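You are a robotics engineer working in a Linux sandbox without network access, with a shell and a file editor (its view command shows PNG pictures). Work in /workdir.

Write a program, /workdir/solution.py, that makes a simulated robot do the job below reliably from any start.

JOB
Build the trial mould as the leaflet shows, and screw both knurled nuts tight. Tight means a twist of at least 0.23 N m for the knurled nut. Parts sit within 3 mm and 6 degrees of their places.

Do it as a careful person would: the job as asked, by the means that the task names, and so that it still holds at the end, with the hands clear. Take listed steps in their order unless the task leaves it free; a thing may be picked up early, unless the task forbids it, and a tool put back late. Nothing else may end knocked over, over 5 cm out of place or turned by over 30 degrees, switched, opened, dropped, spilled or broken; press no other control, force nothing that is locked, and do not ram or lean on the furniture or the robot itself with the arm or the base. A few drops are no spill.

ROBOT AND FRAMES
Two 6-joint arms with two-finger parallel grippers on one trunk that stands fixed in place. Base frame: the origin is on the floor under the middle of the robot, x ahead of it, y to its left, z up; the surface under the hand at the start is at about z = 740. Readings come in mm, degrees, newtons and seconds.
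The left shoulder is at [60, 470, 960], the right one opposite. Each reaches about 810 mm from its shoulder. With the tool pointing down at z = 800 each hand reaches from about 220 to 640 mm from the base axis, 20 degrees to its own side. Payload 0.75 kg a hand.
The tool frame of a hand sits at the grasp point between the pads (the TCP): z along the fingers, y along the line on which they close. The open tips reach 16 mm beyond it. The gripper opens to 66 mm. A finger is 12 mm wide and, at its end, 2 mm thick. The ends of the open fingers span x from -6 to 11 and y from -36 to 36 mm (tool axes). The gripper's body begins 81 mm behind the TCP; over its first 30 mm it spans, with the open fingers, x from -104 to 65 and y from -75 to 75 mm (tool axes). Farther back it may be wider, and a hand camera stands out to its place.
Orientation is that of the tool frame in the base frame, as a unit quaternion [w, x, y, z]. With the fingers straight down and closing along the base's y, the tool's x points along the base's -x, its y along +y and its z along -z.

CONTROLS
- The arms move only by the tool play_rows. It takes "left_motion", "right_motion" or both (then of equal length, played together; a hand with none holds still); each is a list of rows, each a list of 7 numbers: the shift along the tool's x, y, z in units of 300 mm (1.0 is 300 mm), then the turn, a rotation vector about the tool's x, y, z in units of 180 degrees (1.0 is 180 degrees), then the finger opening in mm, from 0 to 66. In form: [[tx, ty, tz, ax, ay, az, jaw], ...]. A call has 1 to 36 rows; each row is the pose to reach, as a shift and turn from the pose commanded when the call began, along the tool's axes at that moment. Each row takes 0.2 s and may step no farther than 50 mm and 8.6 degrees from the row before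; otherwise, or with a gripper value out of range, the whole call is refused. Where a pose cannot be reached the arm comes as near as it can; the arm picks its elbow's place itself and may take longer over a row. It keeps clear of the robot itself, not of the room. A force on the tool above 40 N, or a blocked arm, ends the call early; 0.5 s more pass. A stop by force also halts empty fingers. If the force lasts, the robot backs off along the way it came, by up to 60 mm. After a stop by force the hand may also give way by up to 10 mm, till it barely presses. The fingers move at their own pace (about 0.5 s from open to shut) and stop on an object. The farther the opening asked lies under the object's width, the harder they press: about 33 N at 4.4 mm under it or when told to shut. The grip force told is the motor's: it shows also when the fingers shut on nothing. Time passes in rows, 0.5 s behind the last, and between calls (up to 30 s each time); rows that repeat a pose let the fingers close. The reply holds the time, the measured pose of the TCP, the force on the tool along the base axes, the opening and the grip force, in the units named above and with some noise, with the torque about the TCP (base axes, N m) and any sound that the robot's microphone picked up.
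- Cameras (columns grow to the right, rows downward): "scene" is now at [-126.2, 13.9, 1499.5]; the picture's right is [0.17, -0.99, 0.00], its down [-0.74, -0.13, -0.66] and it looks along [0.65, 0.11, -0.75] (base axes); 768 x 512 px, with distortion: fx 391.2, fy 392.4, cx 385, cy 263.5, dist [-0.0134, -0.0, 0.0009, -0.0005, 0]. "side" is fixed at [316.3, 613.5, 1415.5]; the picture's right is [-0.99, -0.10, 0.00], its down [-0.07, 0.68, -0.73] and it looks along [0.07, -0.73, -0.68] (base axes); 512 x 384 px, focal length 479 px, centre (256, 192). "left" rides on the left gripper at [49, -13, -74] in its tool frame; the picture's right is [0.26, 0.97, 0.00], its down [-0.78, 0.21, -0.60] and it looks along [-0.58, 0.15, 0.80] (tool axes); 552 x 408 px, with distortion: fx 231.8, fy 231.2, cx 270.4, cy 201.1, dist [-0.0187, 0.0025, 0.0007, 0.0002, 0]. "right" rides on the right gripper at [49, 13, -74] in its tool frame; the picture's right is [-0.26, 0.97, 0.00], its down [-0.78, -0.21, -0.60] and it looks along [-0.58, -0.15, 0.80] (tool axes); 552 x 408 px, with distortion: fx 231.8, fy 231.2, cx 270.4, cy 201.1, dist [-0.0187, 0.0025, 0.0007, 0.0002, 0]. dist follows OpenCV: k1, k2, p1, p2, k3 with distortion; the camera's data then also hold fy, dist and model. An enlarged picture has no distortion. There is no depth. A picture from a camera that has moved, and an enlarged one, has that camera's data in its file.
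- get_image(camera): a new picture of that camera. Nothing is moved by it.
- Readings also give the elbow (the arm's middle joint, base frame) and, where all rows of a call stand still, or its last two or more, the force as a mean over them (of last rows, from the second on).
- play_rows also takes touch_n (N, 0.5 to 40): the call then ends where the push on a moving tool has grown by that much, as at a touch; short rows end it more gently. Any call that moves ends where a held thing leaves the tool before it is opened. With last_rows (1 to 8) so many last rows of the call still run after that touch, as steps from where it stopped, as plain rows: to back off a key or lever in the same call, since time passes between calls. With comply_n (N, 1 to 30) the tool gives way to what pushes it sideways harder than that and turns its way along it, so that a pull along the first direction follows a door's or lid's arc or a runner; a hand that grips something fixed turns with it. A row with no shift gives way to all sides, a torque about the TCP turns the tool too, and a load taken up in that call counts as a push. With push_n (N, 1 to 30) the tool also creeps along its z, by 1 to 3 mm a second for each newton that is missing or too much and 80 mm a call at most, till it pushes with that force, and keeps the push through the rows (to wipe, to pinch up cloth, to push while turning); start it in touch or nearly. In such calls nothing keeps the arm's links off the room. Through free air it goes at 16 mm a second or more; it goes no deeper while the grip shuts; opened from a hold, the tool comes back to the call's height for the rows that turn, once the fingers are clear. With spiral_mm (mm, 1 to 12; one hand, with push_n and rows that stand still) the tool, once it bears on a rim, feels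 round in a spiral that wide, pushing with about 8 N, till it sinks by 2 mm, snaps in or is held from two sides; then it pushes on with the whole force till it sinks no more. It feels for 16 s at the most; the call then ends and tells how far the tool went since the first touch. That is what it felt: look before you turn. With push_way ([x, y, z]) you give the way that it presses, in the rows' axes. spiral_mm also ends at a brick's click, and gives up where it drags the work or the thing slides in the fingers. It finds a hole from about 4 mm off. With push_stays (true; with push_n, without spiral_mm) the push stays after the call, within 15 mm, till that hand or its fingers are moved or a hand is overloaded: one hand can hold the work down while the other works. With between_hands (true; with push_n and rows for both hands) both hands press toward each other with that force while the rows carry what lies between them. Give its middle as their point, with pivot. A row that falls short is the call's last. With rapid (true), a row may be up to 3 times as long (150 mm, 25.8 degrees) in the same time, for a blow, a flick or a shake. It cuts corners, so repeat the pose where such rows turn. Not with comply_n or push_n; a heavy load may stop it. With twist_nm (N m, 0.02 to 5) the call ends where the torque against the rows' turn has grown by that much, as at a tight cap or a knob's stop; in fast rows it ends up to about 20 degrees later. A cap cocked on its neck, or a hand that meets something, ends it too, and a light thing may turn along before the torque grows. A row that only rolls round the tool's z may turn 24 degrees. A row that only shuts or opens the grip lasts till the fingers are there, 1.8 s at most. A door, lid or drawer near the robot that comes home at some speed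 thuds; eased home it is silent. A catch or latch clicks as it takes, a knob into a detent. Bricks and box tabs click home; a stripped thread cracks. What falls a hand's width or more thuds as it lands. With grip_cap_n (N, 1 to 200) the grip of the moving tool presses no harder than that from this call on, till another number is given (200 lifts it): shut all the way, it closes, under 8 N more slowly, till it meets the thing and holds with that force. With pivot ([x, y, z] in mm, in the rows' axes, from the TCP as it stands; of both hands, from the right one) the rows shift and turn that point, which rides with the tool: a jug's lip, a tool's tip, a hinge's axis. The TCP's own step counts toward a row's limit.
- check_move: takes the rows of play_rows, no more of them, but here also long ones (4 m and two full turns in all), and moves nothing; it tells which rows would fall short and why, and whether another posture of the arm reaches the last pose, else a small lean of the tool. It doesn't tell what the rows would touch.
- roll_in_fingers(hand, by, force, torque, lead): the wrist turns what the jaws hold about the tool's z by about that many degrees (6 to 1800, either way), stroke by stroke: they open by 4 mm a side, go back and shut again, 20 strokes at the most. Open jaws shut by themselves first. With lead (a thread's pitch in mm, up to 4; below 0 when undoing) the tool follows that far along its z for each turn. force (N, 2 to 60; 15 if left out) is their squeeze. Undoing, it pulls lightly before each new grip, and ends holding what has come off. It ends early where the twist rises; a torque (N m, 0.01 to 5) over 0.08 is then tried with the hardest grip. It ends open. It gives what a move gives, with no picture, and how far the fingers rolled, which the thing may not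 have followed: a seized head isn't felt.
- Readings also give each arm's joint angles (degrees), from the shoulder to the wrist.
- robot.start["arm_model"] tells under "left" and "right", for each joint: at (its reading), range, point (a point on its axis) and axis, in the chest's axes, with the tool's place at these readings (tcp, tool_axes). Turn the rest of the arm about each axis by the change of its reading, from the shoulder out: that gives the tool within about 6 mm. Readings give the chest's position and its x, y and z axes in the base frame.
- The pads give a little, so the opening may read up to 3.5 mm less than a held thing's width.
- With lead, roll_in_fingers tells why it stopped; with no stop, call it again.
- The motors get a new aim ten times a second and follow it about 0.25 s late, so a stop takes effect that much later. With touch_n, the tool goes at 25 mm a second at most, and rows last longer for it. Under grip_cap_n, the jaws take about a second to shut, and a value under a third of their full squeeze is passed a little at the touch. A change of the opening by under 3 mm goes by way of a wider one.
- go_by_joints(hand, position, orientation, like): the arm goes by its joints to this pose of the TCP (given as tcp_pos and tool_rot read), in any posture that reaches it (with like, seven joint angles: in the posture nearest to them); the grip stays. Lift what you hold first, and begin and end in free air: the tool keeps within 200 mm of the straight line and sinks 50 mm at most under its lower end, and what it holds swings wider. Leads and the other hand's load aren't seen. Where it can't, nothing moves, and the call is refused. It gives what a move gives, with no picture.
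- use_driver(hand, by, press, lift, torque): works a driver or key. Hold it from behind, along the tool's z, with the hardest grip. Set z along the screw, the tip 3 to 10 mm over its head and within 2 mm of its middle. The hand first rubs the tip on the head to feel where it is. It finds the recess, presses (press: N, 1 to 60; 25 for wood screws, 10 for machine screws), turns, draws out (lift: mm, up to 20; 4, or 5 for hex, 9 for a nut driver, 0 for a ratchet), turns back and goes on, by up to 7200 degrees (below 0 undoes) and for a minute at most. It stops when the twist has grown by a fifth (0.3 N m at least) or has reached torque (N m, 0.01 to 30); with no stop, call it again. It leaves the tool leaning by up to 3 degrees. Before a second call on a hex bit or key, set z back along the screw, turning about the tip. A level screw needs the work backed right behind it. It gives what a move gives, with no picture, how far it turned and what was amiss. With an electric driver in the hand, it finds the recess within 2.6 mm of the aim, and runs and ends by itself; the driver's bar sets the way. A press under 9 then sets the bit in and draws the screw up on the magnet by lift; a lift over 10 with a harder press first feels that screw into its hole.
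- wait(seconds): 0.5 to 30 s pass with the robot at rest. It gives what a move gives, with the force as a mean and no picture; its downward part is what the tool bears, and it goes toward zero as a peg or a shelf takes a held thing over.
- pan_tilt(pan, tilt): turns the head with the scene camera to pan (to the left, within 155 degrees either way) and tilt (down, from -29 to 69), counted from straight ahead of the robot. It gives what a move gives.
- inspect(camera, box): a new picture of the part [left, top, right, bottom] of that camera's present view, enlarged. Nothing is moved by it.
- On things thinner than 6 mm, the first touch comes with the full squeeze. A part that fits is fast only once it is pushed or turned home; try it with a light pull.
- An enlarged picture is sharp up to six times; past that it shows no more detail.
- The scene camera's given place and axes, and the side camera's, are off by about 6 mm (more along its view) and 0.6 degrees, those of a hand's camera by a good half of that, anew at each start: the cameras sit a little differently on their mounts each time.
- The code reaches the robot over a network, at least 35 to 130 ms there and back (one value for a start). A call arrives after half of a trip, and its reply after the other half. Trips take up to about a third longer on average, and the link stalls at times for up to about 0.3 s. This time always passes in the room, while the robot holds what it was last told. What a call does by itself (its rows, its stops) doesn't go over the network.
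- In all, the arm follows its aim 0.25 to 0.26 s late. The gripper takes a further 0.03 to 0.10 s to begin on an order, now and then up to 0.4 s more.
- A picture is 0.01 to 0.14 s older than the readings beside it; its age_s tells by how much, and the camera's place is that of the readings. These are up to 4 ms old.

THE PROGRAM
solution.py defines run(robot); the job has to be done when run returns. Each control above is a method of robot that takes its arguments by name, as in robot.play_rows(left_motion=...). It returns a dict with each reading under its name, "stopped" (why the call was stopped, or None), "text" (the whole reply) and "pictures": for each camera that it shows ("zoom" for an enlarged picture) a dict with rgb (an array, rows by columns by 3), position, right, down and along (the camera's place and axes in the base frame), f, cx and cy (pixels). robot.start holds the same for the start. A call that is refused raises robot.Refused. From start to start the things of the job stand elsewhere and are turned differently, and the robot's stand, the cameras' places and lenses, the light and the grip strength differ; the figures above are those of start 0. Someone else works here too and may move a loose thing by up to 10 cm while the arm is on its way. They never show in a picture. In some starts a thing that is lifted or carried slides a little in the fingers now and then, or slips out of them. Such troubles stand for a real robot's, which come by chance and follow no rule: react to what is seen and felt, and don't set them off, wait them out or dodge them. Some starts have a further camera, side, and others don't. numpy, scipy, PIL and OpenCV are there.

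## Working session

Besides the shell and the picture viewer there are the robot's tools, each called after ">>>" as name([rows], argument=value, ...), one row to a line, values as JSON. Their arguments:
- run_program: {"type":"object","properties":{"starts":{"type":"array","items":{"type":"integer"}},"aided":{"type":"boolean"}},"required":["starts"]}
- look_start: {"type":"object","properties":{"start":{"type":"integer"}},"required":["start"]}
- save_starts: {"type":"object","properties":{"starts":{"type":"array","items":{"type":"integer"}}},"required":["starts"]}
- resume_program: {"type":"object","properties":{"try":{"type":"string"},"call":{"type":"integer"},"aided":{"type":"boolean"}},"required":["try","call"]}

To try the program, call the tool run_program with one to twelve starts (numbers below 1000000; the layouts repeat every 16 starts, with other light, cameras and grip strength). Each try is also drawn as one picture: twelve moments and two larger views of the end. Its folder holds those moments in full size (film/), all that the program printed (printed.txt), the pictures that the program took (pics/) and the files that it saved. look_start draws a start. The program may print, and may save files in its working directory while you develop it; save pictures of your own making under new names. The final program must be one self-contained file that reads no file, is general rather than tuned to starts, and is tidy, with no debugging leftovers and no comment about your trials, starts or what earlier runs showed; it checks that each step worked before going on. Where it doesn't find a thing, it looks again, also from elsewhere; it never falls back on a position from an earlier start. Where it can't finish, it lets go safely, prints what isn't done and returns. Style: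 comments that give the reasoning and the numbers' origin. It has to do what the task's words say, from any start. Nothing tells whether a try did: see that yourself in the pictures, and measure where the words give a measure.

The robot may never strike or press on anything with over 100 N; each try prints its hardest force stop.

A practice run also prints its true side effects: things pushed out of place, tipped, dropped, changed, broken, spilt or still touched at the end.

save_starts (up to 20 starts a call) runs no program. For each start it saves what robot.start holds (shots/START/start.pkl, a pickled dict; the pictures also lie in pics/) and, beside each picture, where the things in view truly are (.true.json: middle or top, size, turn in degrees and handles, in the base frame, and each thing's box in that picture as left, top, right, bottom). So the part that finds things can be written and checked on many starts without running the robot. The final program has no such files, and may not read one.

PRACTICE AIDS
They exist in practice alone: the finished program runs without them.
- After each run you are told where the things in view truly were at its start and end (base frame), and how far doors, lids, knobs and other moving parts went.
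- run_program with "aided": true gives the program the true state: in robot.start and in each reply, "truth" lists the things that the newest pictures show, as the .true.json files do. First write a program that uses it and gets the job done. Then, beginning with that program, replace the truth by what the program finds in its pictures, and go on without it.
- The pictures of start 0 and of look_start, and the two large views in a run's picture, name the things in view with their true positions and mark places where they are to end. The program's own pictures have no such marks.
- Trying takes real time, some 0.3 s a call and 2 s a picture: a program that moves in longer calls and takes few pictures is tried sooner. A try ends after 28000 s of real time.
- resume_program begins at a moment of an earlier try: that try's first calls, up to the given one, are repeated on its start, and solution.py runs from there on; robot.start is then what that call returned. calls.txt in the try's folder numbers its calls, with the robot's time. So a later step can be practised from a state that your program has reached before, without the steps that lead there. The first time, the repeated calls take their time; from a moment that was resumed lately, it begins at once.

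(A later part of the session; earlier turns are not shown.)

```bash
cd /workdir; cat src/55_bench.py src/60_plan.py
```

```text
# --------------------------------------------------------------------------
# A map of the bench, a cell to the millimetre
# --------------------------------------------------------------------------

MAP_CORNER, MAP_SIZE = np.array([100, -700]), np.array([800, 1400])
HOSE = 8                    # mm thick


def cells(P):
    """The map's rows and columns under points."""
    index = np.clip(np.rint(np.asarray(P)[..., :2] - MAP_CORNER), 0, MAP_SIZE - 1).astype(int)
    return index[..., 0], index[..., 1]


def paint(image, corners, value=1):
    """Fills what lies under the hull of these corners."""
    outline = cv2.convexHull(np.column_stack(cells(corners)[::-1]).astype(np.int32))
    return cv2.fillConvexPoly(image, outline, value)


def footprint(bodies, grow=0):
    mask = np.zeros(MAP_SIZE, np.uint8)
    for body in bodies:
        paint(mask, apply(body.pose, body.shape.corners))
    return grown(mask, grow)


def grown(mask, mm):
    return room_in(mask == 0) <= mm


def room_in(mask):
    """For each cell, how far the nearest one outside the mask is."""
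    return cv2.distanceTransform(mask.astype(np.uint8), cv2.DIST_L2, 5)


class Relief:
    """The heights of all that stands on the table. Nothing overhangs in it, so
    a pose that is clear can be reached from straight above."""

    CLEARANCES = (8, 5, 3, 1.5)

    def __init__(self, foreign, bodies):
        heights = np.zeros(MAP_SIZE, np.uint8)
        solids = [apply(b.pose, corners) for b in bodies for corners in b.shape.solids]
        for corners in sorted(solids, key=lambda c: c[:, 2].max()):
            paint(heights, corners, int(np.clip(corners[:, 2].max() - TABLE + 0.5, 1, 255)))
        self.grown = {0: np.maximum(heights, foreign)}

    def depth(self, points, mm):
        """By how much the points would have to rise to clear all by mm."""
        if mm not in self.grown:
            self.grown[mm] = cv2.dilate(self.grown[0], disc(mm + 0.5))
        heights = self.grown[mm][cells(points)].astype(float)
        return (TABLE + heights + mm * (heights > 0) - points[..., 2]).max()

    def landing(self, points, way):
        """The least shift along a downward way, forth or back, at which the points
        come to rest on something. They may graze its sides by 2 mm."""
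        if -2 not in self.grown:
            self.grown[-2] = cv2.erode(self.grown[0], disc(2))
        shifts = np.arange(-80, 160)[:, None] * way / -way[2]
        moved = points + shifts[:, None]
        free = (moved[..., 2] > TABLE + self.grown[-2][cells(moved)].astype(float)).all(1)
        return min(shifts[:-1][free[:-1] & ~free[1:]], key=norm, default=np.zeros(3))

    def props(self, points):
        """Whether the points come within 5 mm of anything but the table."""
        return self.depth(np.c_[points[:, :2], np.maximum(points[:, 2], TABLE + 1)], 5) > 0

    def clearance(self, points):
        return next((mm for mm in self.CLEARANCES if self.depth(points, mm) <= 0), 0)


class Bench:
    """The parts, the free table, and the heights of what doesn't belong to the job."""

    def __init__(self):
        self.parts = []
        self.mould = []                 # the base and what has been fitted to it
        self.stuck = []                 # loose parts that plans have to go round, for now
        self.failed = []                # the tool's poses at grips that didn't work out
        self.finished = None            # the room that the mould will take in the end
        self.work_area = np.zeros(MAP_SIZE, bool)
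        self.free = None                # where parts may be set down, once it is charted
        self.foreign = np.zeros(MAP_SIZE, np.uint8)
        self.decoys = {}                # by kind, other things of its colour

    def of_kind(self, kind):
        return [part for part in self.parts if part.kind == kind]

    @property
    def loose(self):
        return [part for part in self.parts if part not in self.mould and part.kind != "block"]

    @property
    def fixed(self):
        return [part for part in self.parts if part not in self.loose]

    @property
    def lacking(self):
        """The kind of each part whose place isn't known."""
        return [kind for kind in KINDS for _ in range(KINDS[kind].count - len(self.of_kind(kind)))]

    @property
    def step(self):
        """The leaflet's next step, or None."""
        return STEPS[len(self.mould) - 1] if len(self.mould) <= len(STEPS) else None

    @property
    def step_lacks(self):
        """Whether the base, or the part for the next step, has yet to be found."""
        kinds = [part.kind for part in self.loose]
        return not self.mould or self.step is not None and self.step.kind not in kinds

    def seat(self, step):
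        holder = self.of_kind(step.on)[0]
        yaw = yaw_of(holder.pose if KINDS[step.on].period else self.mould[0].pose)
        return upright(*apply(holder.pose, step.seat), yaw)

    def move(self, part, pose, doubt):
        """Notes a new pose of a part; the base takes the whole mould along."""
        change = pose @ inv(part.pose)
        for member in self.mould if part in self.mould else [part]:
            member.pose = change @ member.pose
        part.doubt = doubt

    def vacant(self, kind, point):
        """Whether no other thing was seen there that could pass for such a part.
        That is known only if all of its kind had been found for the chart."""
        return kind not in self.decoys or self.foreign[cells(point)] <= HOSE and all(
            norm((spot - point)[:2]) > 12 for spot in self.decoys[kind])

    def relief(self, without=()):
        return Relief(self.foreign, [part for part in self.parts if part not in without])

    def chart(self, view):
        """Works out the free table from an overview whose parts are known."""
        x, y = np.indices(MAP_SIZE) + MAP_CORNER[:, None, None]
        uv = view.project(np.dstack([x, y, np.full(x.shape, TABLE)])).astype(np.float32)

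        def on_map(mask):
            return cv2.remap(mask.astype(np.uint8), uv, None, cv2.INTER_NEAREST)

        # The edges of a part's shadow, and its reflection, reach 10 pixels out.
        table = on_map(view.bare | silhouette(view, self.parts, 10))
        # What is broad and has table in front of it stands up, like the leaflet;
        # what is broad and hasn't lies beyond the table's edge.
        broad = cv2.morphologyEx(1 - table, cv2.MORPH_OPEN, disc(22))
        tall = broad * (np.cumsum(table, 0) > 60)
        # The pillars hide strips of the leaflet, and cut off the table between them.
        for operation, width in zip((cv2.MORPH_OPEN, cv2.MORPH_CLOSE, cv2.MORPH_OPEN),
                                    (15, 61, 85)):
            tall = cv2.morphologyEx(tall, operation, np.ones((1, width), np.uint8))
        table |= on_map(view.plain & silhouette(view, self.of_kind("base"), 45))
        # Specks and the edges of shadows are thinner than the hoses, which lie flat.
        other = cv2.morphologyEx(1 - table, cv2.MORPH_OPEN, disc(3))
        # Parts stand on the table, so it surely lies between them.
        self.work_area |= grown(paint(np.zeros(MAP_SIZE, np.uint8), np.vstack(
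            [apply(part.pose, part.shape.corners) for part in self.parts])), 30)
        self.free = self.work_area & (other == 0) & (tall == 0)
        # The leaflet, behind the middle of the parts, leans back by 30 degrees;
        # the boxes beside it are 90 mm high and have another leaflet behind them.
        depth = np.cumsum(tall, 0, int)
        _, labels = cv2.connectedComponents((tall * (depth < 60)).astype(np.uint8))
        behind = labels[:, int(np.nonzero(self.work_area)[1].mean())].max()
        leaflet = (labels == behind).any(0) & (behind > 0)
        height = np.where(leaflet, 15 + 1.75 * depth, np.maximum(91, 1.75 * (depth - 60)))
        if leaflet.any():
            # Its top is nearer to the camera, but it is no wider than its foot.
            foot = tall.argmax(0)
            height[:, leaflet & (foot > np.median(foot[leaflet]) + 25)] = 0
        # A hose's ends are twice as thick as the rest of it.
        flat = np.uint8(other > broad)
        flat = HOSE * (flat + cv2.morphologyEx(flat, cv2.MORPH_OPEN, disc(7)))
        self.foreign = np.uint8(np.where(tall, np.minimum(height, 255), flat))
        # The hoses' brass ends, for one, look much like a guide bush that lies.
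        self.decoys = {kind: [spot for spot in view.table_spots(kind, self.parts)
                              if self.foreign[cells(spot)] or not self.work_area[cells(spot)]]
                       for kind in KINDS if kind not in self.lacking}
        # The robot keeps its hands this far from its own stand.
        self.foreign[:205 - MAP_CORNER[0]] = 130


# --------------------------------------------------------------------------
# Planning grips, places on the table, and the base's way into reach
# --------------------------------------------------------------------------

# How a part may be held: the lines along which the fingers may close, its width
# there, and the fingertips' height over its underside. The first of each kind keeps
# the fingers clear of the mould when the part is home. ENDS is for one that lies.
# A rough grip may come out narrower by its slack, and may be set so many mm aside.
Grip = collections.namedtuple("Grip", "lines width height slack aside", defaults=[0, 0])
LONG, ACROSS, ENDS = (np.array([axis, -axis]) for axis in np.eye(3))
ROUND = circle(0, 0, 1, 0, 36)
GRIPS = {
    "ejector": [Grip(ACROSS, 50, 3), Grip(LONG, 47, 45)],
    "spring": [Grip(ROUND, 14.2, 10), Grip(ENDS, 19, 5.5)],
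    "riser": [Grip(ACROSS, 56, 19), Grip(LONG, 26, 19), Grip(ENDS, 32, 12)],
    "core": [Grip(ACROSS, 56, 3)],
    "insert": [Grip(ACROSS, 30, 13), Grip(LONG, 26, 10), Grip(ENDS, 19.5, 6)],
    "cavity": [Grip(ACROSS, 56, 3)],
    "bush": [Grip(ROUND, 24, 17.5), Grip(ENDS, 26, 9)],
    "sprue": [Grip(ROUND, 24, 18.5), Grip(ENDS, 30, 11)],
    "ring": [Grip(ROUND, 50, 2)],
    "nut": [Grip(ROUND, 27.6, 8), Grip(ENDS, 16.6, 4.3)],
}
PLAY = 10                   # mm that the fingers open wider than the part
TILTS = (0, 12, -12, 24, -24, 35, -35, 44, -44)     # beyond these the palm meets the table
UPRIGHT_REACH = 548         # from the shoulder, with the tool upright over the pillars

# A way to do something, with the loose parts that have to go first. Costs are
# counted so that setting a small part aside is 2.
Hold = collections.namedtuple("Hold", "tool grip in_way cost")
Shift = collections.namedtuple("Shift", "arm hold pose in_way cost")
Tow = collections.namedtuple("Tow", "arm hitch poses in_way cost")


def rough_grips(part):
    """For a part that lies slantwise to every grip in reach: about its middle, from
    any side. It turns till it is flat between the pads, or wedges as it is."""
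    width = 2 * norm((apply(part.pose, part.shape.corners) - part.middle)[:, :2]).max()
    return [Grip(ROUND @ part.pose[:3, :3], width, part.shape.middle[2] - 4, width / 2, aside)
            for aside in (0, 4, -4) if width + PLAY <= 66]


def bother(parts):
    """The cost of setting parts aside. There is little room for large ones, and
    none is to be moved to and fro for ever."""
    return sum(max(2, part.shape.radius / 14) * max(1, part.set_aside) ** 2 for part in parts)


def marks(parts, mm):
    """A map with one bit for each part, set within mm of it."""
    return sum((footprint([part], mm).astype(np.int32) << k for k, part in enumerate(parts)),
               np.zeros(MAP_SIZE, np.int32))


def marked(parts, bits):
    return [part for k, part in enumerate(parts) if bits >> k & 1]


def strain(arm, T):
    """The cost of a nearly straight arm, a tilted tool and a rolled wrist."""
    return (max(0, stretch(arm.shoulder, T) - 545) / 25 + ((180 - lean_of(T)) / 30) ** 1.5
            + (inverse(arm.shoulder, T)[5] / 200) ** 2)


class Planner:
    """Finds ways to grip and move one part. Pinned parts have to stay, and
    the bodies given as mould stand in for the mould as it is now. In a cramped
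    spot, all tilts are tried, higher grips too, and the palm may come closer."""

    def __init__(self, bench, part, pinned=(), mould=None, cramped=False):
        self.bench, self.part, self.cramped = bench, part, cramped
        self.movable = [p for p in bench.loose if p not in (part, *pinned, *bench.stuck)]
        self.staying = [p for p in bench.parts if p is not part and p not in self.movable]
        if mould is not None:
            self.staying = [p for p in self.staying if p not in bench.mould] + mould
        self.relief = Relief(bench.foreign, self.staying)

    def hindrance(self, arm, T, points):
        """What it costs to have the gripper at T, and the loose parts in its way.
        From 5 mm of clearance on, the arm's scatter matters little."""
        if not (arm.reaches(T) and arm.reaches(raised(T, 40))):
            return np.inf, []
        points = apply(T, points)
        cost = {8: 0, 5: 0.3, 3: 1.2, 1.5: 3, 0: np.inf}[self.relief.clearance(points)]
        if self.cramped and (depth := self.relief.depth(points, 1.5)) <= 4:
            cost = min(cost, 4 + max(depth, 0))
        # What has failed within 6 mm and 6 degrees of here may well fail again.
        cost += sum(norm(gap(T, P) * (1, 1, 1, 57, 57, 57)) < 6 for P in self.bench.failed) ** 2
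        low = points[points[:, 2] < TABLE + 70]
        gaps = {p: p.distance(low) for p in self.movable if norm(p.middle - T[:3, 3]) < 250}
        cost += sum(max(0, 8 - mm) / 6 for mm in gaps.values())
        return cost + strain(arm, T), [p for p, mm in gaps.items() if mm < 3.5]

    def hold(self, arm, grips, tilt=0, pose=None):
        """The best way for an arm to grip the part at this tilt, or None."""
        askew = pose is None and self.part.askew
        best, pose = Hold(None, None, [], np.inf), self.part.pose if pose is None else pose
        bottom = apply(pose, self.part.shape.corners)[:, 2].min()
        for rank, grip in enumerate(grips):
            points, tips = gripper_skin(grip.width + PLAY), apply(pose, (0, 0, grip.height))
            if lean_of(pose) > 30:
                # Tilted pads reach 6 mm below their middle, which is to lie on the part.
                tips = apply(pose, (0, 0, min(grip.height + 4, self.part.shape.high[2] - 5)))
                tips[2] = max(tips[2] - 6, bottom + 2.5)
            for x, y, z in grip.lines @ pose[:3, :3].T:
                # The tool leans with a part that is askew, by as much as the play allows.
                if abs(z) > (0.45 if askew else 0.1):
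                    continue
                across = unit((y, -x, 0))
                T = tool_at(tips + grip.aside * across, np.degrees(np.arctan2(-x, y)), tilt)
                T = nudged(T, np.r_[0, 0, 0, askew * np.arcsin(z) * across], tips)
                cost, in_way = self.hindrance(arm, T, points)
                # A quarter turn that is left to make outweighs an awkward move.
                cost += (bother(in_way) + 0.4 * rank + 5 * bool(grip.slack)
                         + lean_of(self.rest_for(pose, T, grip)) / 10)
                if cost < best.cost:
                    best = Hold(T, grip, in_way, cost)
        return best if best.grip else None

    def rest_for(self, pose, T, grip):
        """The attitude nearest to upright in which the part can be set down after
        a grip at T. Tilting the tool from one limit to the other is a quarter turn."""
        back = -pose[:3, :3].T @ T[:3, 2]
        steep = np.cos(np.radians(91 - max(TILTS)))
        if back[2] > steep and not grip.slack:
            return np.eye(4)
        # Held roughly, by its ends, or too steeply while upside down, it stays as it lies.
        if grip.slack or norm(back[:2]) < steep or abs(T[:3, 1] @ pose[:3, 2]) > 0.9:
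            return resting(self.part.shape, pose[:3, :3])
        return resting(self.part.shape, rot(np.pi / 2 * unit(np.cross(back, (0, 0, 1)))))

    def places(self, keep_out, wish):
        """Places on the table as rows of cost, x, y, yaw and the marks of the
        parts in the way. Room around counts, and so does the wish for x and y."""
        shape, period = self.part.shape, KINDS[self.part.kind].period
        allowed = self.bench.free & ~footprint(self.staying) & ~keep_out
        least, room = room_in(allowed), room_in(allowed & ~footprint(self.movable))
        others = marks(self.movable, 9)
        xy = np.argwhere(least[::10, ::10] > shape.high[:2].min() + 6) * 10 + MAP_CORNER
        under = shape.points[::24] * (1, 1, 0)
        found = []
        for yaw in np.arange(0, max(period, 1), 15):
            at = cells(xy[:, None] + (np.vstack([under, under / 3]) @ turn(2, yaw).T)[:, :2])
            met = np.bitwise_or.reduce(others[at], 1)
            cost = ((28 - np.minimum(room[at].min(1), 28)) / 10 + wish(xy)
                    + norm(xy - self.part.place[:2]) / 400
                    + sum(bother([p]) * (met >> k & 1) for k, p in enumerate(self.movable)))
            found.append(np.c_[cost, xy, np.full(len(xy), yaw), met][least[at].min(1) > 6])
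        return np.vstack(found)

    def shift(self, arms, keep_out, far_cost):
        """The best way to set the part down elsewhere, or None. It keeps its tilt
        to the fingers, so the hold has to suit both places. The first arm is to
        take it up later; a place beyond that one's reach costs far_cost."""
        def beyond(xy):
            first, second = (arm.distance(xy) > UPRIGHT_REACH + 10 for arm in arms)
            return first * (far_cost + 2 * second)

        @functools.lru_cache(None)
        def next_grip(x, y, yaw):
            near = [arm for arm in arms if arm.distance((x, y)) <= UPRIGHT_REACH + 10]
            if not near:
                return 0
            hold = later.hold(near[0], GRIPS[self.part.kind][:1], 0, upright(x, y, TABLE, yaw))
            return min(hold.cost, 20) / 2 if hold and hold.cost < 2.5 + bother(hold.in_way) else 15

        def next_turn(pose):
            holds = (later.hold(arm, GRIPS[self.part.kind], s * max(TILTS), pose)
                     for arm in arms for s in BOTH)
            return min([20] + [hold.cost for hold in holds if hold])

        later = Planner(self.bench, self.part, mould=[self.bench.finished])
        best = Shift(None, None, None, [], np.inf)
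        period = KINDS[self.part.kind].period
        turns = np.arange(0, 360, period or 30)
        places = self.places(keep_out, beyond)
        costs, x, y, yaw, met = np.repeat(places, len(turns), 0).T
        yaw = yaw + np.tile(turns, len(places))
        # With the camera underneath, the palm meets the table only at 53 degrees.
        tilts, grips = TILTS + (50, -50) * int(self.part.fallen), GRIPS[self.part.kind]
        if self.cramped:
            tilts = range(-52, 53, 2)
            grips = grips + [grip._replace(height=grip.height + 3.5) for grip in grips]
            grips += rough_grips(self.part)
        for tilt, arm in itertools.product(tilts, arms):
            hold = self.hold(arm, grips, tilt)
            if hold is None:
                continue
            rest = self.rest_for(self.part.pose, hold.tool, hold.grip)
            tool = rest @ inv(self.part.pose) @ hold.tool
            points = gripper_skin(hold.grip.width + PLAY)
            wrist = apply(tool, (0, 0, -HAND))
            reach = np.hypot(arm.distance(riding(np.c_[x, y, np.radians(yaw)], [wrist])[:, 0]),
                             TABLE + wrist[2] - arm.shoulder[2])
            bound = (costs + hold.cost + np.maximum(0, reach - 545) / 25
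                     + (abs(tilt) / 30) ** 1.5 + lean_of(rest) / 36)
            order = np.argsort(bound)
            order = order[reach[order] < arm.STRETCH]
            # The most promising places may all lie in one awkward corner.
            for i in np.r_[order[:120], order[120::(len(order) // 200) | 1]]:
                if bound[i] > best.cost - 0.1:
                    break
                pose = upright(x[i], y[i], TABLE, yaw[i])
                cost, near = self.hindrance(arm, pose @ tool, points)
                in_way = hold.in_way + marked(self.movable, int(met[i]))
                near = [p for p in near if p not in in_way]
                cost += costs[i] + hold.cost + bother(near)
                if cost < best.cost and lean_of(rest) > 30:
                    cost += next_turn(pose @ rest)
                elif cost < best.cost:
                    cost += next_grip(x[i], y[i], yaw[i] % period if period else 0)
                if cost < best.cost:
                    best = Shift(arm, hold, pose @ rest, in_way + near, cost)
        return best if best.arm else None

    def tow(self, arm, points, reach):
        """The cheapest way, of two straight stretches, to pull a plate by the near
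        one of its pillars, holes or pockets till these points of it are in reach."""
        part, step, steps, margin = self.part, 8, np.arange(40), 12
        hitch = min((s * (EJECTOR_PIN if part.kind == "core" else PILLAR) for s in BOTH),
                    key=lambda x: arm.distance(apply(part.pose, (x, 0, 0))))
        first, length, second = np.array(list(itertools.product(
            range(-90, 91, 15), range(0, 20, 3), range(-135, 136, 15)))).T[..., None]
        heading = np.radians(yaw_of(part.pose) + 180 * (hitch < 0)
                             + np.where(steps < length, first, second))
        states = trailer(part, hitch, step * np.dstack([np.cos(heading), np.sin(heading)]))
        there = arm.distance(riding(states, points)).max(-1) <= reach
        last = there.argmax(1)
        # Pushed rather than pulled, a plate would swing round unforeseeably.
        pushed = np.cos(heading - states[..., 2]) * np.sign(hitch) < -0.1
        pushed &= steps <= last[:, None]
        # Where the plate stands now there is room, however close its neighbours are.
        elsewhere = ~footprint([part], 5)
        staying = [p for p in self.staying if not {p, part} <= set(self.bench.mould)]
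        barred = grown(~self.bench.free | footprint(staying), margin) & elsewhere
        others = marks(self.movable, margin + 3) * elsewhere
        outline = part.shape.points[part.shape.points[:, 2] == 0][::20]
        best = Tow(None, hitch, [], [], np.inf)
        for i in np.flatnonzero(there.any(1) & ~pushed.any(1)):
            way = states[i, :last[i] + 1]
            at = cells(riding(way, outline))
            in_way = marked(self.movable, np.bitwise_or.reduce(others[at], None))
            cost = (bother(in_way) + len(way) * step / 50
                    + abs(np.degrees(way[-1, 2]) - yaw_of(part.pose)) / 30)
            if cost < best.cost and not barred[at].any():
                best = Tow(arm, hitch, [upright(x, y, TABLE, np.degrees(yaw)) for x, y, yaw in way],
                           in_way, cost)
        return best if best.arm else None


def trailer(part, hitch, moves):
    """Where a plate goes when its point at x = hitch is moved by these steps
    (ways x steps x 2): its x, y and yaw in radians after each. Friction spread
    evenly under it resists a turn as if it acted at 0.53 of the half diagonal."""
    c = 0.53 * norm(part.shape.high[:2])
    at = apply(part.pose, (hitch, 0, 0))[:2] + np.cumsum(moves, 1)
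    yaw, yaws = np.full(len(moves), np.radians(yaw_of(part.pose))), []
    for dx, dy in moves.transpose(1, 2, 0):
        yaw = yaw + hitch * (np.cos(yaw) * dy - np.sin(yaw) * dx) / (hitch ** 2 + c ** 2)
        yaws.append(yaw)
    yaws = np.array(yaws).T
    return np.dstack([at - hitch * np.dstack([np.cos(yaws), np.sin(yaws)]), yaws])


def riding(states, points):
    """Points (x, y) of a plate at each of its states (x, y, yaw)."""
    c, s = np.cos(states[..., 2:]), np.sin(states[..., 2:])
    x, y = np.asarray(points, float)[:, :2].T
    return np.stack([states[..., :1] + c * x - s * y, states[..., 1:2] + s * x + c * y], -1)
```

```bash
cd /workdir; cat src/65_eyes.py src/70_hands.py
```

```text
# --------------------------------------------------------------------------
# Looking
# --------------------------------------------------------------------------

class Eyes:
    """Keeps the map of the bench and the arms' calibrations up to date."""

    FOUND, SURE = 0.4, 0.6  # true parts have merits of 0.45 to 0.9, other things up to 0.55
    LIKELY = 0.52           # and askew, other things have up to 0.5
    GONE = 0.2              # bare table agrees with a part's edges by some 0.1
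    SEEN = 0.35             # and the hands' cameras show over half of their edges
    SEEN_ASKEW = 0.48       # askew, a shape can be turned till it borrows that many
    SEATED = 10             # the evidence that an empty seat's many edges give at most

    def __init__(self, robot):
        self.robot, self.bench = robot, Bench()
        self.arms = [Arm(robot, hand) for hand in ("left", "right")]
        self.head = None    # the head's camera, once it looks at the bench
        self.mirages = []   # parts that a hand's camera didn't find at their places
        self.begun = False

    def enlarged(self, points):
        """The head's picture of the region around these points."""
        uv = self.head.project(points)
        middle, size = (uv.min(0) + uv.max(0)) / 2, np.ptp(uv, axis=0)
        half = max(size[0] / 3, size[1] / 2) * np.array([1.5, 1])
        box = [int(v) for v in np.r_[middle - half, middle + half]]
        return self.robot.inspect(camera="scene", box=box)["pictures"]["zoom"]

    def overview(self):
        """Two enlargements cover all that the arms reach on the bench."""
        halves = [self.enlarged([(x, s * y, z) for x, z in ((230, 740), (720, 790), (660, 860))
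                                 for y in (-45, 470)]) for s in BOTH]
        return Overview(joined(*halves), self.head.pose)

    def forget(self, part):
        self.bench.parts.remove(part)
        self.mirages.append(part)

    def find_lacking(self, view, least, least_askew=None):
        """Adds the lacking parts that an overview shows with at least this merit,
        or askew with that one. Till the work has begun, none can have fallen."""
        bench = self.bench

        def best(kind, known):
            rests = rests_of(kind) if self.begun else [np.eye(4)]
            merit, part = view.find(kind, known, rests, bench.vacant)
            if self.begun and least_askew and merit < self.SURE and kind != "base":
                other = view.find_askew(kind, known, bench.relief(), bench.vacant)
                if other[0] > max(merit, least_askew):
                    return other[1]
            return part if merit > least else None

        for kind in bench.lacking:
            passed = []
            while (part := best(kind, bench.parts + passed)) and len(passed) < 4:
                if all(m.kind != kind or norm(m.middle - part.middle) > 4 for m in self.mirages):
                    part.doubt = 3.0 if part.askew else 2.0
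                    part.strayed = self.begun and kind != "base"
                    bench.parts.append(part)
                    break
                passed.append(part)
        bench.mould = bench.mould or bench.of_kind("base")

    def first_overview(self):
        """Finds the parts as they stand at the start, and returns the view."""
        self.robot.pan_tilt(pan=0, tilt=50)
        picture = self.robot.get_image(camera="scene")["pictures"]["scene"]
        self.head = Lens(picture, told_pose(picture))
        view, parts = self.overview(), self.bench.parts
        self.find_lacking(view, self.FOUND)
        if not parts:
            raise Trouble("no part is to be seen")
        # The parts' sizes and heights show how the camera really stands.
        camera = Free([view], view.eye, np.array([6, 6, 8, 0.5, 0.5, 0.5]))
        for _ in range(2):
            frees = [camera] + [p.sliding(15) for p in parts]
            fine_fit([(view, p) for p in parts], frees, parts, 1)
        for part in parts:
            part.doubt = 1.0
        self.head.pose = view.pose
        return view

    def refit(self, view, group, doubts):
        """Slides parts, as one, to where an overview shows them, searching within
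        each of these doubts in turn. Returns how well they agree with it."""
        for doubt in doubts:
            slide = group[0].sliding(doubt)
            slide.members = group
            coarse_fit([Trace(view, p, self.bench.parts) for p in group], slide, 1,
                       1500 if doubt < 10 else 6000)
        fine_fit([(view, p) for p in group], [slide], self.bench.parts, 1)
        group[0].doubt = 1.0
        return agreement([view], group, self.bench.parts)

    def check_parts(self, view):
        """Forgets the parts that an overview shows to be gone."""
        bench = self.bench
        for part in bench.mould[:1] + [p for p in bench.parts if p not in bench.mould]:
            group = bench.mould if part in bench.mould else [part]
            share, count = self.refit(view, group, [max(part.doubt, 1.5)])
            if share < self.SEEN and len(group) > 1:
                # A half-built mould looks like no part, so it is sought as a whole.
                self.refit(view, group, (50, 10, 2))
            elif share < self.SEEN and count > 0.5 * len(Trace(view, part, [])):
                # One that is mostly hidden is left to the hands' cameras.
                bench.parts.remove(part)
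        bench.mould = [part for part in bench.mould if part in bench.parts]

    def evidence(self, view, bodies, others):
        """An edge speaks for bodies being where they are if it agrees by over SEEN."""
        share, count = agreement([view], bodies, others)
        return (share - self.SEEN) * count

    def height_on_pins(self, view, others):
        """The next part as it is seen on or over its seat, and by how much the
        mould shows better with it than without."""
        step, mould, best = self.bench.step, self.bench.mould, (-np.inf, None)
        seat, without = self.bench.seat(step), self.evidence(view, mould, others)
        for height in np.arange(0, step.entry + 4, 4):
            part = Part(step.kind, raised(seat, height))
            free = Free([part], part.middle, np.array([0.7, 0.7, 2.5, 1, 1, 1]))
            fine_fit([(view, part)], [free], others, 1.5)
            # Sunk into its seat, it would only borrow the edges of a pocket.
            if part.place[2] > seat[2, 3] - 3:
                gain = self.evidence(view, mould + [part], others + [part]) - without
                best = max(best, (gain, part), key=lambda b: b[0])
        return best

    def lies_otherwise(self, part, view, others):
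        """Tries a part's other attitudes on a close view, and takes a clearly better one."""
        others = [body for body in others if body is not part]

        def evidence(rival):
            return self.evidence(view, [rival], others) * (ASKEW if rival.askew else 1)

        rivals = [rival for rest in rests_of(part.kind)
                  for rival in best_near(view, part.kind, part.middle, rest, others)]
        rivals += best_askew(view, part.kind, part.middle, others, self.bench.relief([part]))
        best = max(rivals, key=evidence, default=part)
        alike = best.pose[:3, 2] @ part.pose[:3, 2]
        if (1, 180) not in FALLS[part.kind]:
            alike = abs(alike)          # it is the same either way up
        if (alike > 0.99 and norm(best.middle - part.middle) < 3
                or evidence(best) < max(10, 1.1 * evidence(part))):
            return False
        part.pose, part.askew = best.pose, best.askew
        return True

    def fit_mount(self, arm, picture):
        """How a hand's camera really sits on it, from the fingers' edges."""
        view = View(picture, arm.mount)
        fingers = [Body(OUTLINES[s], upright(0, s * arm.width / 2, 0)) for s in BOTH]
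        camera = Free([view], view.eye, np.array([3.5, 3.5, 3.5, 0.3, 0.3, 0.3]))
        coarse_fit([Trace(view, finger, []) for finger in fingers], camera, 1, 1000)
        fine_fit([(view, finger) for finger in fingers], [camera], [])
        arm.mount, arm.mount_fitted = view.pose, True

    def fit_held(self, arm, view, tool, fingers):
        """Where the held part sits in the fingers. They centre it and square it
        to their pads, but it can slide and turn between them."""
        part, best = arm.held, -1
        # A slide is the exception, so it has to show better by 0.06.
        for slide, handicap in ((1.5, 0), (5, 0.06)):
            part.pose = tool @ arm.grip
            free = Free([part], apply(tool, (PAD_X, 0, TIP - 4)),
                        np.array([slide, 0.3, slide, 0.5, 1.7 * slide, 0.5]), tool[:3, :3])
            coarse_fit([Trace(view, part, fingers)], free, 1, 1000)
            fine_fit([(view, part)], [free], fingers, 0.8)
            share = agreement([view], [part], fingers)[0] - handicap
            if share > best:
                best, pose = share, part.pose
        part.pose, arm.grip = pose, inv(tool) @ pose

    def look(self, arm):
        """Finds the hand's true pose, and the parts', from a picture of its
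        camera. Returns how well each part in view agrees with the picture."""
        picture = self.robot.get_image(camera=arm.hand)["pictures"][arm.hand]
        if not arm.mount_fitted:
            self.fit_mount(arm, picture)
        offset, spread = arm.calibration.offset(arm.read)
        tool = nudged(arm.read, offset, arm.read[:3, 3])
        view = View(picture, tool @ arm.mount)
        riding = gripper(tool, arm.width)[:2]
        if arm.held:
            self.fit_held(arm, view, tool, riding)
            riding.append(arm.held)
        parts = [p for p in self.bench.parts if p is not arm.held]
        everything, mould = parts + riding, self.bench.mould
        traces = {p: t for p in parts for t in [Trace(view, p, everything)] if len(t) >= 12}

        hand = Free([view] + riding, tool[:3, 3], spread)
        groups = [[p] for p in traces if p not in mould] + [mould] * any(p in traces for p in mould)
        coarse_fit([traces[p] for group in groups if group[0].doubt < 2.5
                    for p in group if p in traces], hand, 1, 1500)
        slides, shown = [], {}
        for group in groups:
            slide = group[0].sliding()
            slide.members = group
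            if group[0].doubt >= 1.5:
                coarse_fit([traces[p] for p in group if p in traces], slide, 1, 1000)
            slides.append(slide)
        # Fitted parts have a little play on their pins.
        plays = [p.sliding() for p in mould[1:] if p in traces]
        left = fine_fit([(view, p) for p in traces], [hand] + slides + plays, everything)
        for k, slide in enumerate(slides + plays, 1):
            part = slide.members[0]
            share = np.sqrt(np.diag(left)[6 * k:6 * k + 2].max())
            part.doubt = max(0.4, part.doubt * share)
        for part in traces:
            shown[part] = agreement([view], [part], everything)
        arm.calibration.add(arm.read, view.pose @ inv(arm.mount),
                            hand.basis @ left[:6, :6] @ hand.basis.T)
        arm.picture, arm.view, arm.in_view = picture, view, everything
        return shown


# --------------------------------------------------------------------------
# Handling the parts
# --------------------------------------------------------------------------

class Hands(Eyes):
    """Picks parts up, sets them down, pulls plates and fits parts."""

    def __init__(self, robot):
        super().__init__(robot)
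        self.tight = []     # the steps whose nuts have been felt to be tight

    def park(self, arm):
        if norm(arm.read[:3, 3] - arm.parking[:3, 3]) > 60:
            self.travel(arm, arm.parking)

    def travel(self, arm, goal):
        """Across by the joints, 12 mm past and 20 mm over what is in the way. A part
        is carried no higher than that, so that it doesn't get far if it slips."""
        if goal is not arm.parking:
            self.park(next(other for other in self.arms if other is not arm))
        relief, points, start = self.bench.relief([arm.held]), arm.skin()[::2], arm.tool
        heights = np.array([start[2, 3], goal[2, 3]])
        # An empty hand goes over all loose parts, as they may have been moved.
        levels = heights.min() if arm.held else np.maximum(heights, TABLE + TALLEST + TIP + 12)
        a, b = map(raised, (start, goal), levels - heights)
        ends = [inverse(arm.shoulder, T) for T in (a, b)]
        n = int(max(norm(gap(a, b)[:3]) / 12, np.abs(ends[1] - ends[0]).max() / 6)) + 2
        way = [forward(arm.shoulder, q) for q in np.linspace(*ends, n)]
        rises = np.array([max(0, relief.depth(apply(T, points), 12) + 8) for T in way])
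        rises[[0, -1]] = np.maximum(rises[[0, -1]], heights - levels)
        # The arm cuts corners, so each rise has a ramp that ends three steps early.
        apart = np.abs(np.arange(n) - np.arange(n)[:, None])
        way = list(map(raised, way, (rises - 18 * np.maximum(apart - 3, 0)).max(1)))
        path = arm.line(start, way[0], 20)
        if not arm.in_step:
            arm.follow(path)
            arm.resync()
            path = []
        across = [arm.joints(T) for T in way[:0:-2 if arm.held else -3]][::-1]
        arm.follow(path + across + arm.line(way[-1], goal, 20))

    def inspect_from(self, arm, T):
        """Goes to a pose and looks. Parts that should show and don't are forgotten."""
        if not arm.calibration.samples:
            # Before its first look a hand may be 15 mm and 6 degrees off.
            first = tool_at(np.array([400, 130 * arm.side, TABLE + 160]), -45 * arm.side, 0)
            self.travel(arm, first)
            self.look(arm)
        self.travel(arm, T)
        shown = self.look(arm)
        for part, (share, count) in shown.items():
            if share < self.GONE and count >= 40 and part in self.bench.loose:
                self.forget(part)
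        return shown

    def hover_over(self, arm, part, T):
        """Goes to where the camera sees a part well, over the pose T, and looks."""
        low, known = max(25, part.top + 12 + TIP - T[2, 3]), len(self.bench.parts)
        high = self.bench.relief().depth(apply(T, arm.skin()), 8) + 5
        # Beside something tall it keeps high at first; tilted, it may then look past the part.
        for rise in [*np.arange(high, low, -30), low]:
            share, count = self.inspect_from(arm, raised(T, rise)).get(part, (0, 0))
            if count > 0.5 * len(Trace(arm.view, part, [])) and arm.view.inside(
                    arm.view.project(part.middle), 20):
                break
        if part.strayed and self.lies_otherwise(part, arm.view, arm.in_view):
            if part not in self.bench.parts:
                self.bench.parts.append(part)
            raise Trouble(f"the {part.name} lies another way than it seemed to")
        seen = share >= (self.SEEN_ASKEW if part.askew else self.SEEN)
        if not seen and part in self.bench.loose:
            self.forget(part)
        if not seen or len(self.bench.parts) < known:
            raise Trouble(f"not where it was: {', '.join(self.bench.lacking) or part.name}")

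    def grip(self, arm, part, hold):
        """Looks at a part, comes down on it and shuts the fingers."""
        in_part = inv(part.pose) @ hold.tool
        arm.jaw = min(66.0, hold.grip.width + PLAY)
        self.bench.failed.append(hold.tool)
        self.hover_over(arm, part, hold.tool)
        T = part.pose @ in_part
        above = raised(T, np.clip(part.top + TIP + 4 - T[2, 3], 8, 25))
        arm.settle(above, 1.5)
        arm.descend(T, 4)
        if abs(arm.tool[2, 3] - T[2, 3]) > 1.2:
            arm.descend(T, 4)
        if arm.tool[2, 3] - T[2, 3] > 3:
            raise Trouble(f"the fingers didn't get down beside the {part.name}")
        tool = arm.tool
        arm.shut_on(part.name, hold.grip.width, hold.grip.slack)
        self.bench.failed.pop()
        return tool

    def pick(self, arm, part, hold):
        planned = inv(hold.tool) @ part.pose
        tool = self.grip(arm, part, hold)
        arm.held, arm.grip = part, planned
        if part.on_table:
            arm.taken_from = part.pose
        arm.grip[[0, 2], 3] = (inv(tool) @ part.pose)[[0, 2], 3]
        arm.take_load(WEIGHTS[part.kind])
        arm.move(raised(arm.tool, 25), 6, learn=0.8)

    def let_go(self, arm):
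        arm.set_jaw(arm.width + PLAY)
        arm.held = None

    def set_down(self, arm, pose):
        """Puts the held part on the table."""
        part = arm.held
        self.travel(arm, raised(pose, 20) @ inv(arm.grip))
        # It may have slid in the fingers on the way.
        self.look(arm)
        arm.move(raised(pose, 12) @ inv(arm.grip), 4)
        arm.descend(raised(pose, 4) @ inv(arm.grip), 4)
        arm.take_load(0)
        arm.descend(raised(pose, -1.5) @ inv(arm.grip), 2.5, learn=0)
        miss = gap(pose, arm.tool @ arm.grip)
        self.let_go(arm)
        part.pose = nudged(pose, miss * (1, 1, 0, 0, 0, 1), pose[:3, 3])
        part.doubt, part.askew = 2.0, False
        arm.move(raised(arm.tool, 30), 8, learn=0)

    def carry(self, part, shift):
        shift.arm.taken_from, unsure = shift.pose, shift.hold.grip.slack or part.askew
        self.pick(shift.arm, part, shift.hold)
        self.set_down(shift.arm, shift.pose)
        if unsure:
            # It may have turned in the fingers, so it is to be found anew.
            self.bench.parts.remove(part)

    def towing_hold(self, part, tow):
        """The tool's pose, in a plate's frame, for pulling it."""
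        arm, relief, base = tow.arm, self.bench.relief([part]), part.kind == "base"
        own, points = Relief(self.bench.foreign * 0, [part]), gripper_skin(30 if base else 1)
        hitch, best = apply(part.pose, (tow.hitch, 0, 0)), (np.inf, None)
        way = unit(apply(tow.poses[-1], (tow.hitch, 0, 0)) - hitch)
        # The shut fingers go 7 mm into a hole before they wedge.
        heights = (26, 40, 55) if base else (part.shape.high[2] - 7,)
        for height, tilt, yaw in itertools.product(heights, TILTS, range(0, 360, 10)):
            # A pillar creeps along the pads, so it is best pulled square to them,
            # and held 8 mm farther from the tips than other things.
            T = tool_at(hitch + (0, 0, height), yaw, tilt) @ upright(0, 0, 8 * base)
            poses = [pose @ inv(part.pose) @ T for pose in [part.pose] + tow.poses[::-3]]
            cost = strain(arm, T) + base * (height / 25 + 2 * (1 - abs(way @ T[:3, 1])))
            if (cost < best[0] and all(map(arm.reaches, poses + [raised(T, 90)]))
                    and not (base and own.depth(apply(T, points), 3) > 0)
                    and all(relief.depth(apply(P, points), 8) <= 0 for P in poses)):
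                best = cost, inv(part.pose) @ T
        if best[1] is None:
            raise Trouble(f"there is no way to take hold of the {part.name}")
        return best[1]

    def tow(self, part, tow):
        """Pulls a plate along, with a look and a fresh hold every 80 mm."""
        arm, in_part = tow.arm, self.towing_hold(part, tow)
        pull = self.pull_by_pillar if part.kind == "base" else self.pull_by_hole
        arm.jaw = 30.0
        self.hover_over(arm, part, part.pose @ in_part)
        arm.settle(raised(part.pose @ in_part, 20), 2)
        for poses in np.array_split(tow.poses, (len(tow.poses) + 9) // 10):
            pull(arm, part, in_part, list(poses[1::2]) + [poses[-1]] * 2)
            self.look(arm)
        arm.move(raised(arm.tool, 100 if part.kind == "base" else 30), 12, learn=0)
        part.doubt = max(part.doubt, 2)
        self.look(arm)

    def drag(self, arm, part, in_part, T, learn):
        """Moves the tool, and notes where the plate has followed it to."""
        arm.move(T, 5, learn)
        end = arm.tool @ inv(in_part)
        self.bench.move(part, upright(end[0, 3], end[1, 3], TABLE, yaw_of(end)), 10)

    def pull_by_pillar(self, arm, part, in_part, poses):
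        arm.move(part.pose @ in_part, 6)
        arm.shut_on("pillar", 9.8)
        # Pressed down, the base would only drag the more.
        in_part = raised(in_part, gap(part.pose @ in_part, arm.tool)[2])
        # The drag of some 13 N holds the soft arm back, and is learnt as sag.
        arm.take_load(1)
        for pose in poses:
            self.drag(arm, part, in_part, pose @ in_part, 0.8)
        arm.take_load(0)
        arm.relax()
        arm.set_jaw(30)

    def pull_by_hole(self, arm, part, in_part, poses):
        """With the shut fingers in the hole, aimed 5 mm too low to keep them there."""
        arm.jaw = 1.0
        arm.settle(raised(part.pose @ in_part, 12), 1.5)
        arm.descend(raised(part.pose @ in_part, -3), 3, learn=0)
        if arm.tool[2, 3] - (part.pose @ in_part)[2, 3] > 4.5:
            raise Trouble(f"the fingers didn't get into the {part.name}'s hole")
        for pose in poses[:-1]:
            self.drag(arm, part, in_part, raised(pose @ in_part, -5), 0)
        arm.relax()
        arm.move(raised(arm.tool, 30), 5, learn=0)

    def sink(self, arm, seat, short):
        """Lowers the held part onto its pins, till it is so many mm short of its
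        seat; with none, till it is felt to rest there.

        The arm yields about 0.7 N a millimetre, so steps of 9 mm press no harder
        than 7 N. A part that stalls on a chamfer is stirred in. One on a flat rim
        doesn't slide, so it is set down anew, ever farther from the middle.
        """
        def left():
            return (arm.tool @ arm.grip)[2, 3] - seat[2, 3] - short

        misses, rim = 0, np.inf
        while True:
            if rim < np.inf and norm(gap(seat, arm.tool @ arm.grip)[:2]) > 3.5:
                # Its pins would hold it closer, so it has slid off their tips.
                arm.peck(raised(seat, rim + short) @ inv(arm.grip), 8, 0)
            before = left()
            step = min(9, before + (4 if short == 0 else 0))
            arm.descend(raised(arm.tool, -step), 2.5, learn=0)
            if before - left() < 0.5 * step and left() > 1.8:
                misses, rim = (misses + 1, rim) if left() > rim - 2.5 else (0, left())
                if misses > 24:
                    raise Trouble(f"the {arm.held.name} stuck {left():.1f} mm short")
                if misses % 6 == 1:
                    # Perhaps it has only slid in the fingers, and is home.
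                    self.look(arm)
                    rim = left()
                if misses and left() > 1.8:
                    # A sunflower's pattern covers a disc evenly at any count.
                    x, y, _ = turn(2, 137.5 * misses) @ (0.45 * np.sqrt(misses - 1), 0, 0)
                    spot = seat @ upright(x, y, rim + short, 0.4 * np.sin(misses))
                    arm.peck(spot @ inv(arm.grip), 4, 5)
                if left() > max(rim - 2.5, 1.8):
                    arm.stir(5, 4)
            elif left() <= 1.8:
                return

    def screw(self, arm, step):
        """Turns the nut that rests on its thread down and tight, stroke by stroke.

        It has 7.6 mm to go at 1.25 mm a turn, which makes eight strokes. A light
        grip walks off the knurl, so each stroke has the full squeeze.
        """
        width, idle, twists = GRIPS["nut"][0].width, [], []
        for stroke in range(14):
            # The tips keep 4 mm over the ring; the nut draws them down bit by bit.
            T = frame(turn(2, yaw_of(arm.tool) + 180) @ DOWN,
                      self.bench.seat(step)[:3, 3] + (0, 0, TIP + 4))
            if stroke == 0 or norm(gap(arm.tool, T)[:3]) > 2:
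                arm.settle(T, 1.0)
            arm.roll(-150 - arm.q[5])
            # At first it sits far up the fingers, which stand 2 mm wider there.
            arm.shut_on("knurled nut", width, 2)
            if arm.roll(290, twist_nm=0.15):
                idle.append(arm.twist)
                arm.relax()
            else:
                twists.append(self.tighten(arm, np.median(idle or [0.15])))
            # Opened under load, as easing the wrist first might turn the nut back.
            arm.set_jaw(width + PLAY)
            # A weak grip slips on the knurl at 0.28 N m; three grips get the most out of it.
            if max(twists, default=0) > (TIGHT if len(twists) < 3 else JUST_TIGHT):
                self.tight.append(step)
                return
        raise Trouble("a knurled nut turns without getting tight")

    def tighten(self, arm, idle):
        """Turns on in small steps till the nut is TIGHT, and returns the highest
        twist, less the idle one that is the joint's friction. It rises by only
        0.008 N m a degree and a reading scatters by 0.04, so four are averaged."""
        twists, most = [0, 0, 0], 0
        while arm.q[5] < 165 and len(twists) < 50 and most <= TIGHT:
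            arm.roll(1.5)
            twists.append(arm.twist - idle)
            most = max(most, np.mean(twists[-4:]))
        return most

    def fit(self, arm, step):
        """Brings the held part over its seat, threads it on and lets it go there."""
        part, bench = arm.held, self.bench

        def tool_for(height, flip):
            return bench.seat(step) @ upright(0, 0, height, flip) @ inv(arm.grip)

        # A round part is held with the fingers across the mould, like the others.
        if not KINDS[part.kind].period:
            arm.grip = arm.grip @ upright(0, 0, 0, yaw_of(inv(arm.grip) @ frame(DOWN)))
        flip = min((0, 180), key=lambda flip: abs(inverse(arm.shoulder, tool_for(0, flip))[5]))
        top = TABLE + PILLAR_TOP - bench.seat(step)[2, 3]
        over = tool_for(top + 14, flip)
        if part.shape.radius > 60:
            # A plate hides the mould from the camera, so that is looked at from the side.
            self.inspect_from(arm, min((over @ upright(0, s * 62, 0) for s in BOTH),
                                       key=lambda T: stretch(arm.shoulder, T)))
            arm.move(over)
            self.look(arm)
        else:
            self.inspect_from(arm, over)
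        if top > step.entry + 10:
            arm.settle(tool_for(max(step.entry, top - 30) + 6, flip), 1.5)
            self.look(arm)
        for _ in range(3):
            arm.settle(tool_for(step.entry + 4, flip), 0.7)
            self.look(arm)
            if norm(gap(arm.tool, tool_for(0, flip))[:2]) < 0.9:
                break
        home = tool_for(0, flip)
        # Where the hand can't follow it all the way, the part is let go at least
        # 8 mm down its pins, and slides home by itself.
        short = bench.relief([part]).depth(apply(home, gripper_skin(arm.width + PLAY)), 1.5)
        short = min(short + 1.5, step.entry - 8) if short > 2 else 0
        self.sink(arm, home @ arm.grip, 8 if part.kind == "nut" else short)
        arm.take_load(0)
        arm.relax()
        self.let_go(arm)
        self.leave_seated(arm, part)

    def leave_seated(self, arm, part):
        """Screws a nut down, lifts the open hand off, and sees that the part is home.
        Till then its place counts as unknown, so any trouble leads to a new look."""
        self.bench.parts.remove(part)
        self.bench.stuck.clear()
        self.bench.mould[0].doubt = 1.0
        if part.kind == "nut":
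            self.screw(arm, self.bench.step)
        arm.move(raised(arm.tool, 35), 8, learn=0)
        if not self.check_seat(arm, 0):
            raise Trouble(f"the {part.name} isn't seen on its seat")

    def check_seat(self, arm, least):
        """Looks whether the leaflet's next part is home, and notes it if it is
        there or on its way there."""
        bench = self.bench
        self.look(arm)
        evidence, part = self.height_on_pins(arm.view, arm.in_view)
        if evidence < least:
            return False
        bench.parts.append(part)
        seat = bench.seat(bench.step)
        # A round part's height shows less well, but it can only stall 14 mm short or more.
        if (part.place[2] - seat[2, 3] > (3 if KINDS[part.kind].period else 7)
                or part.kind == "nut" and bench.step not in self.tight):
            return False
        part.pose, part.doubt = seat, 0.7
        bench.mould.append(part)
        return True
```

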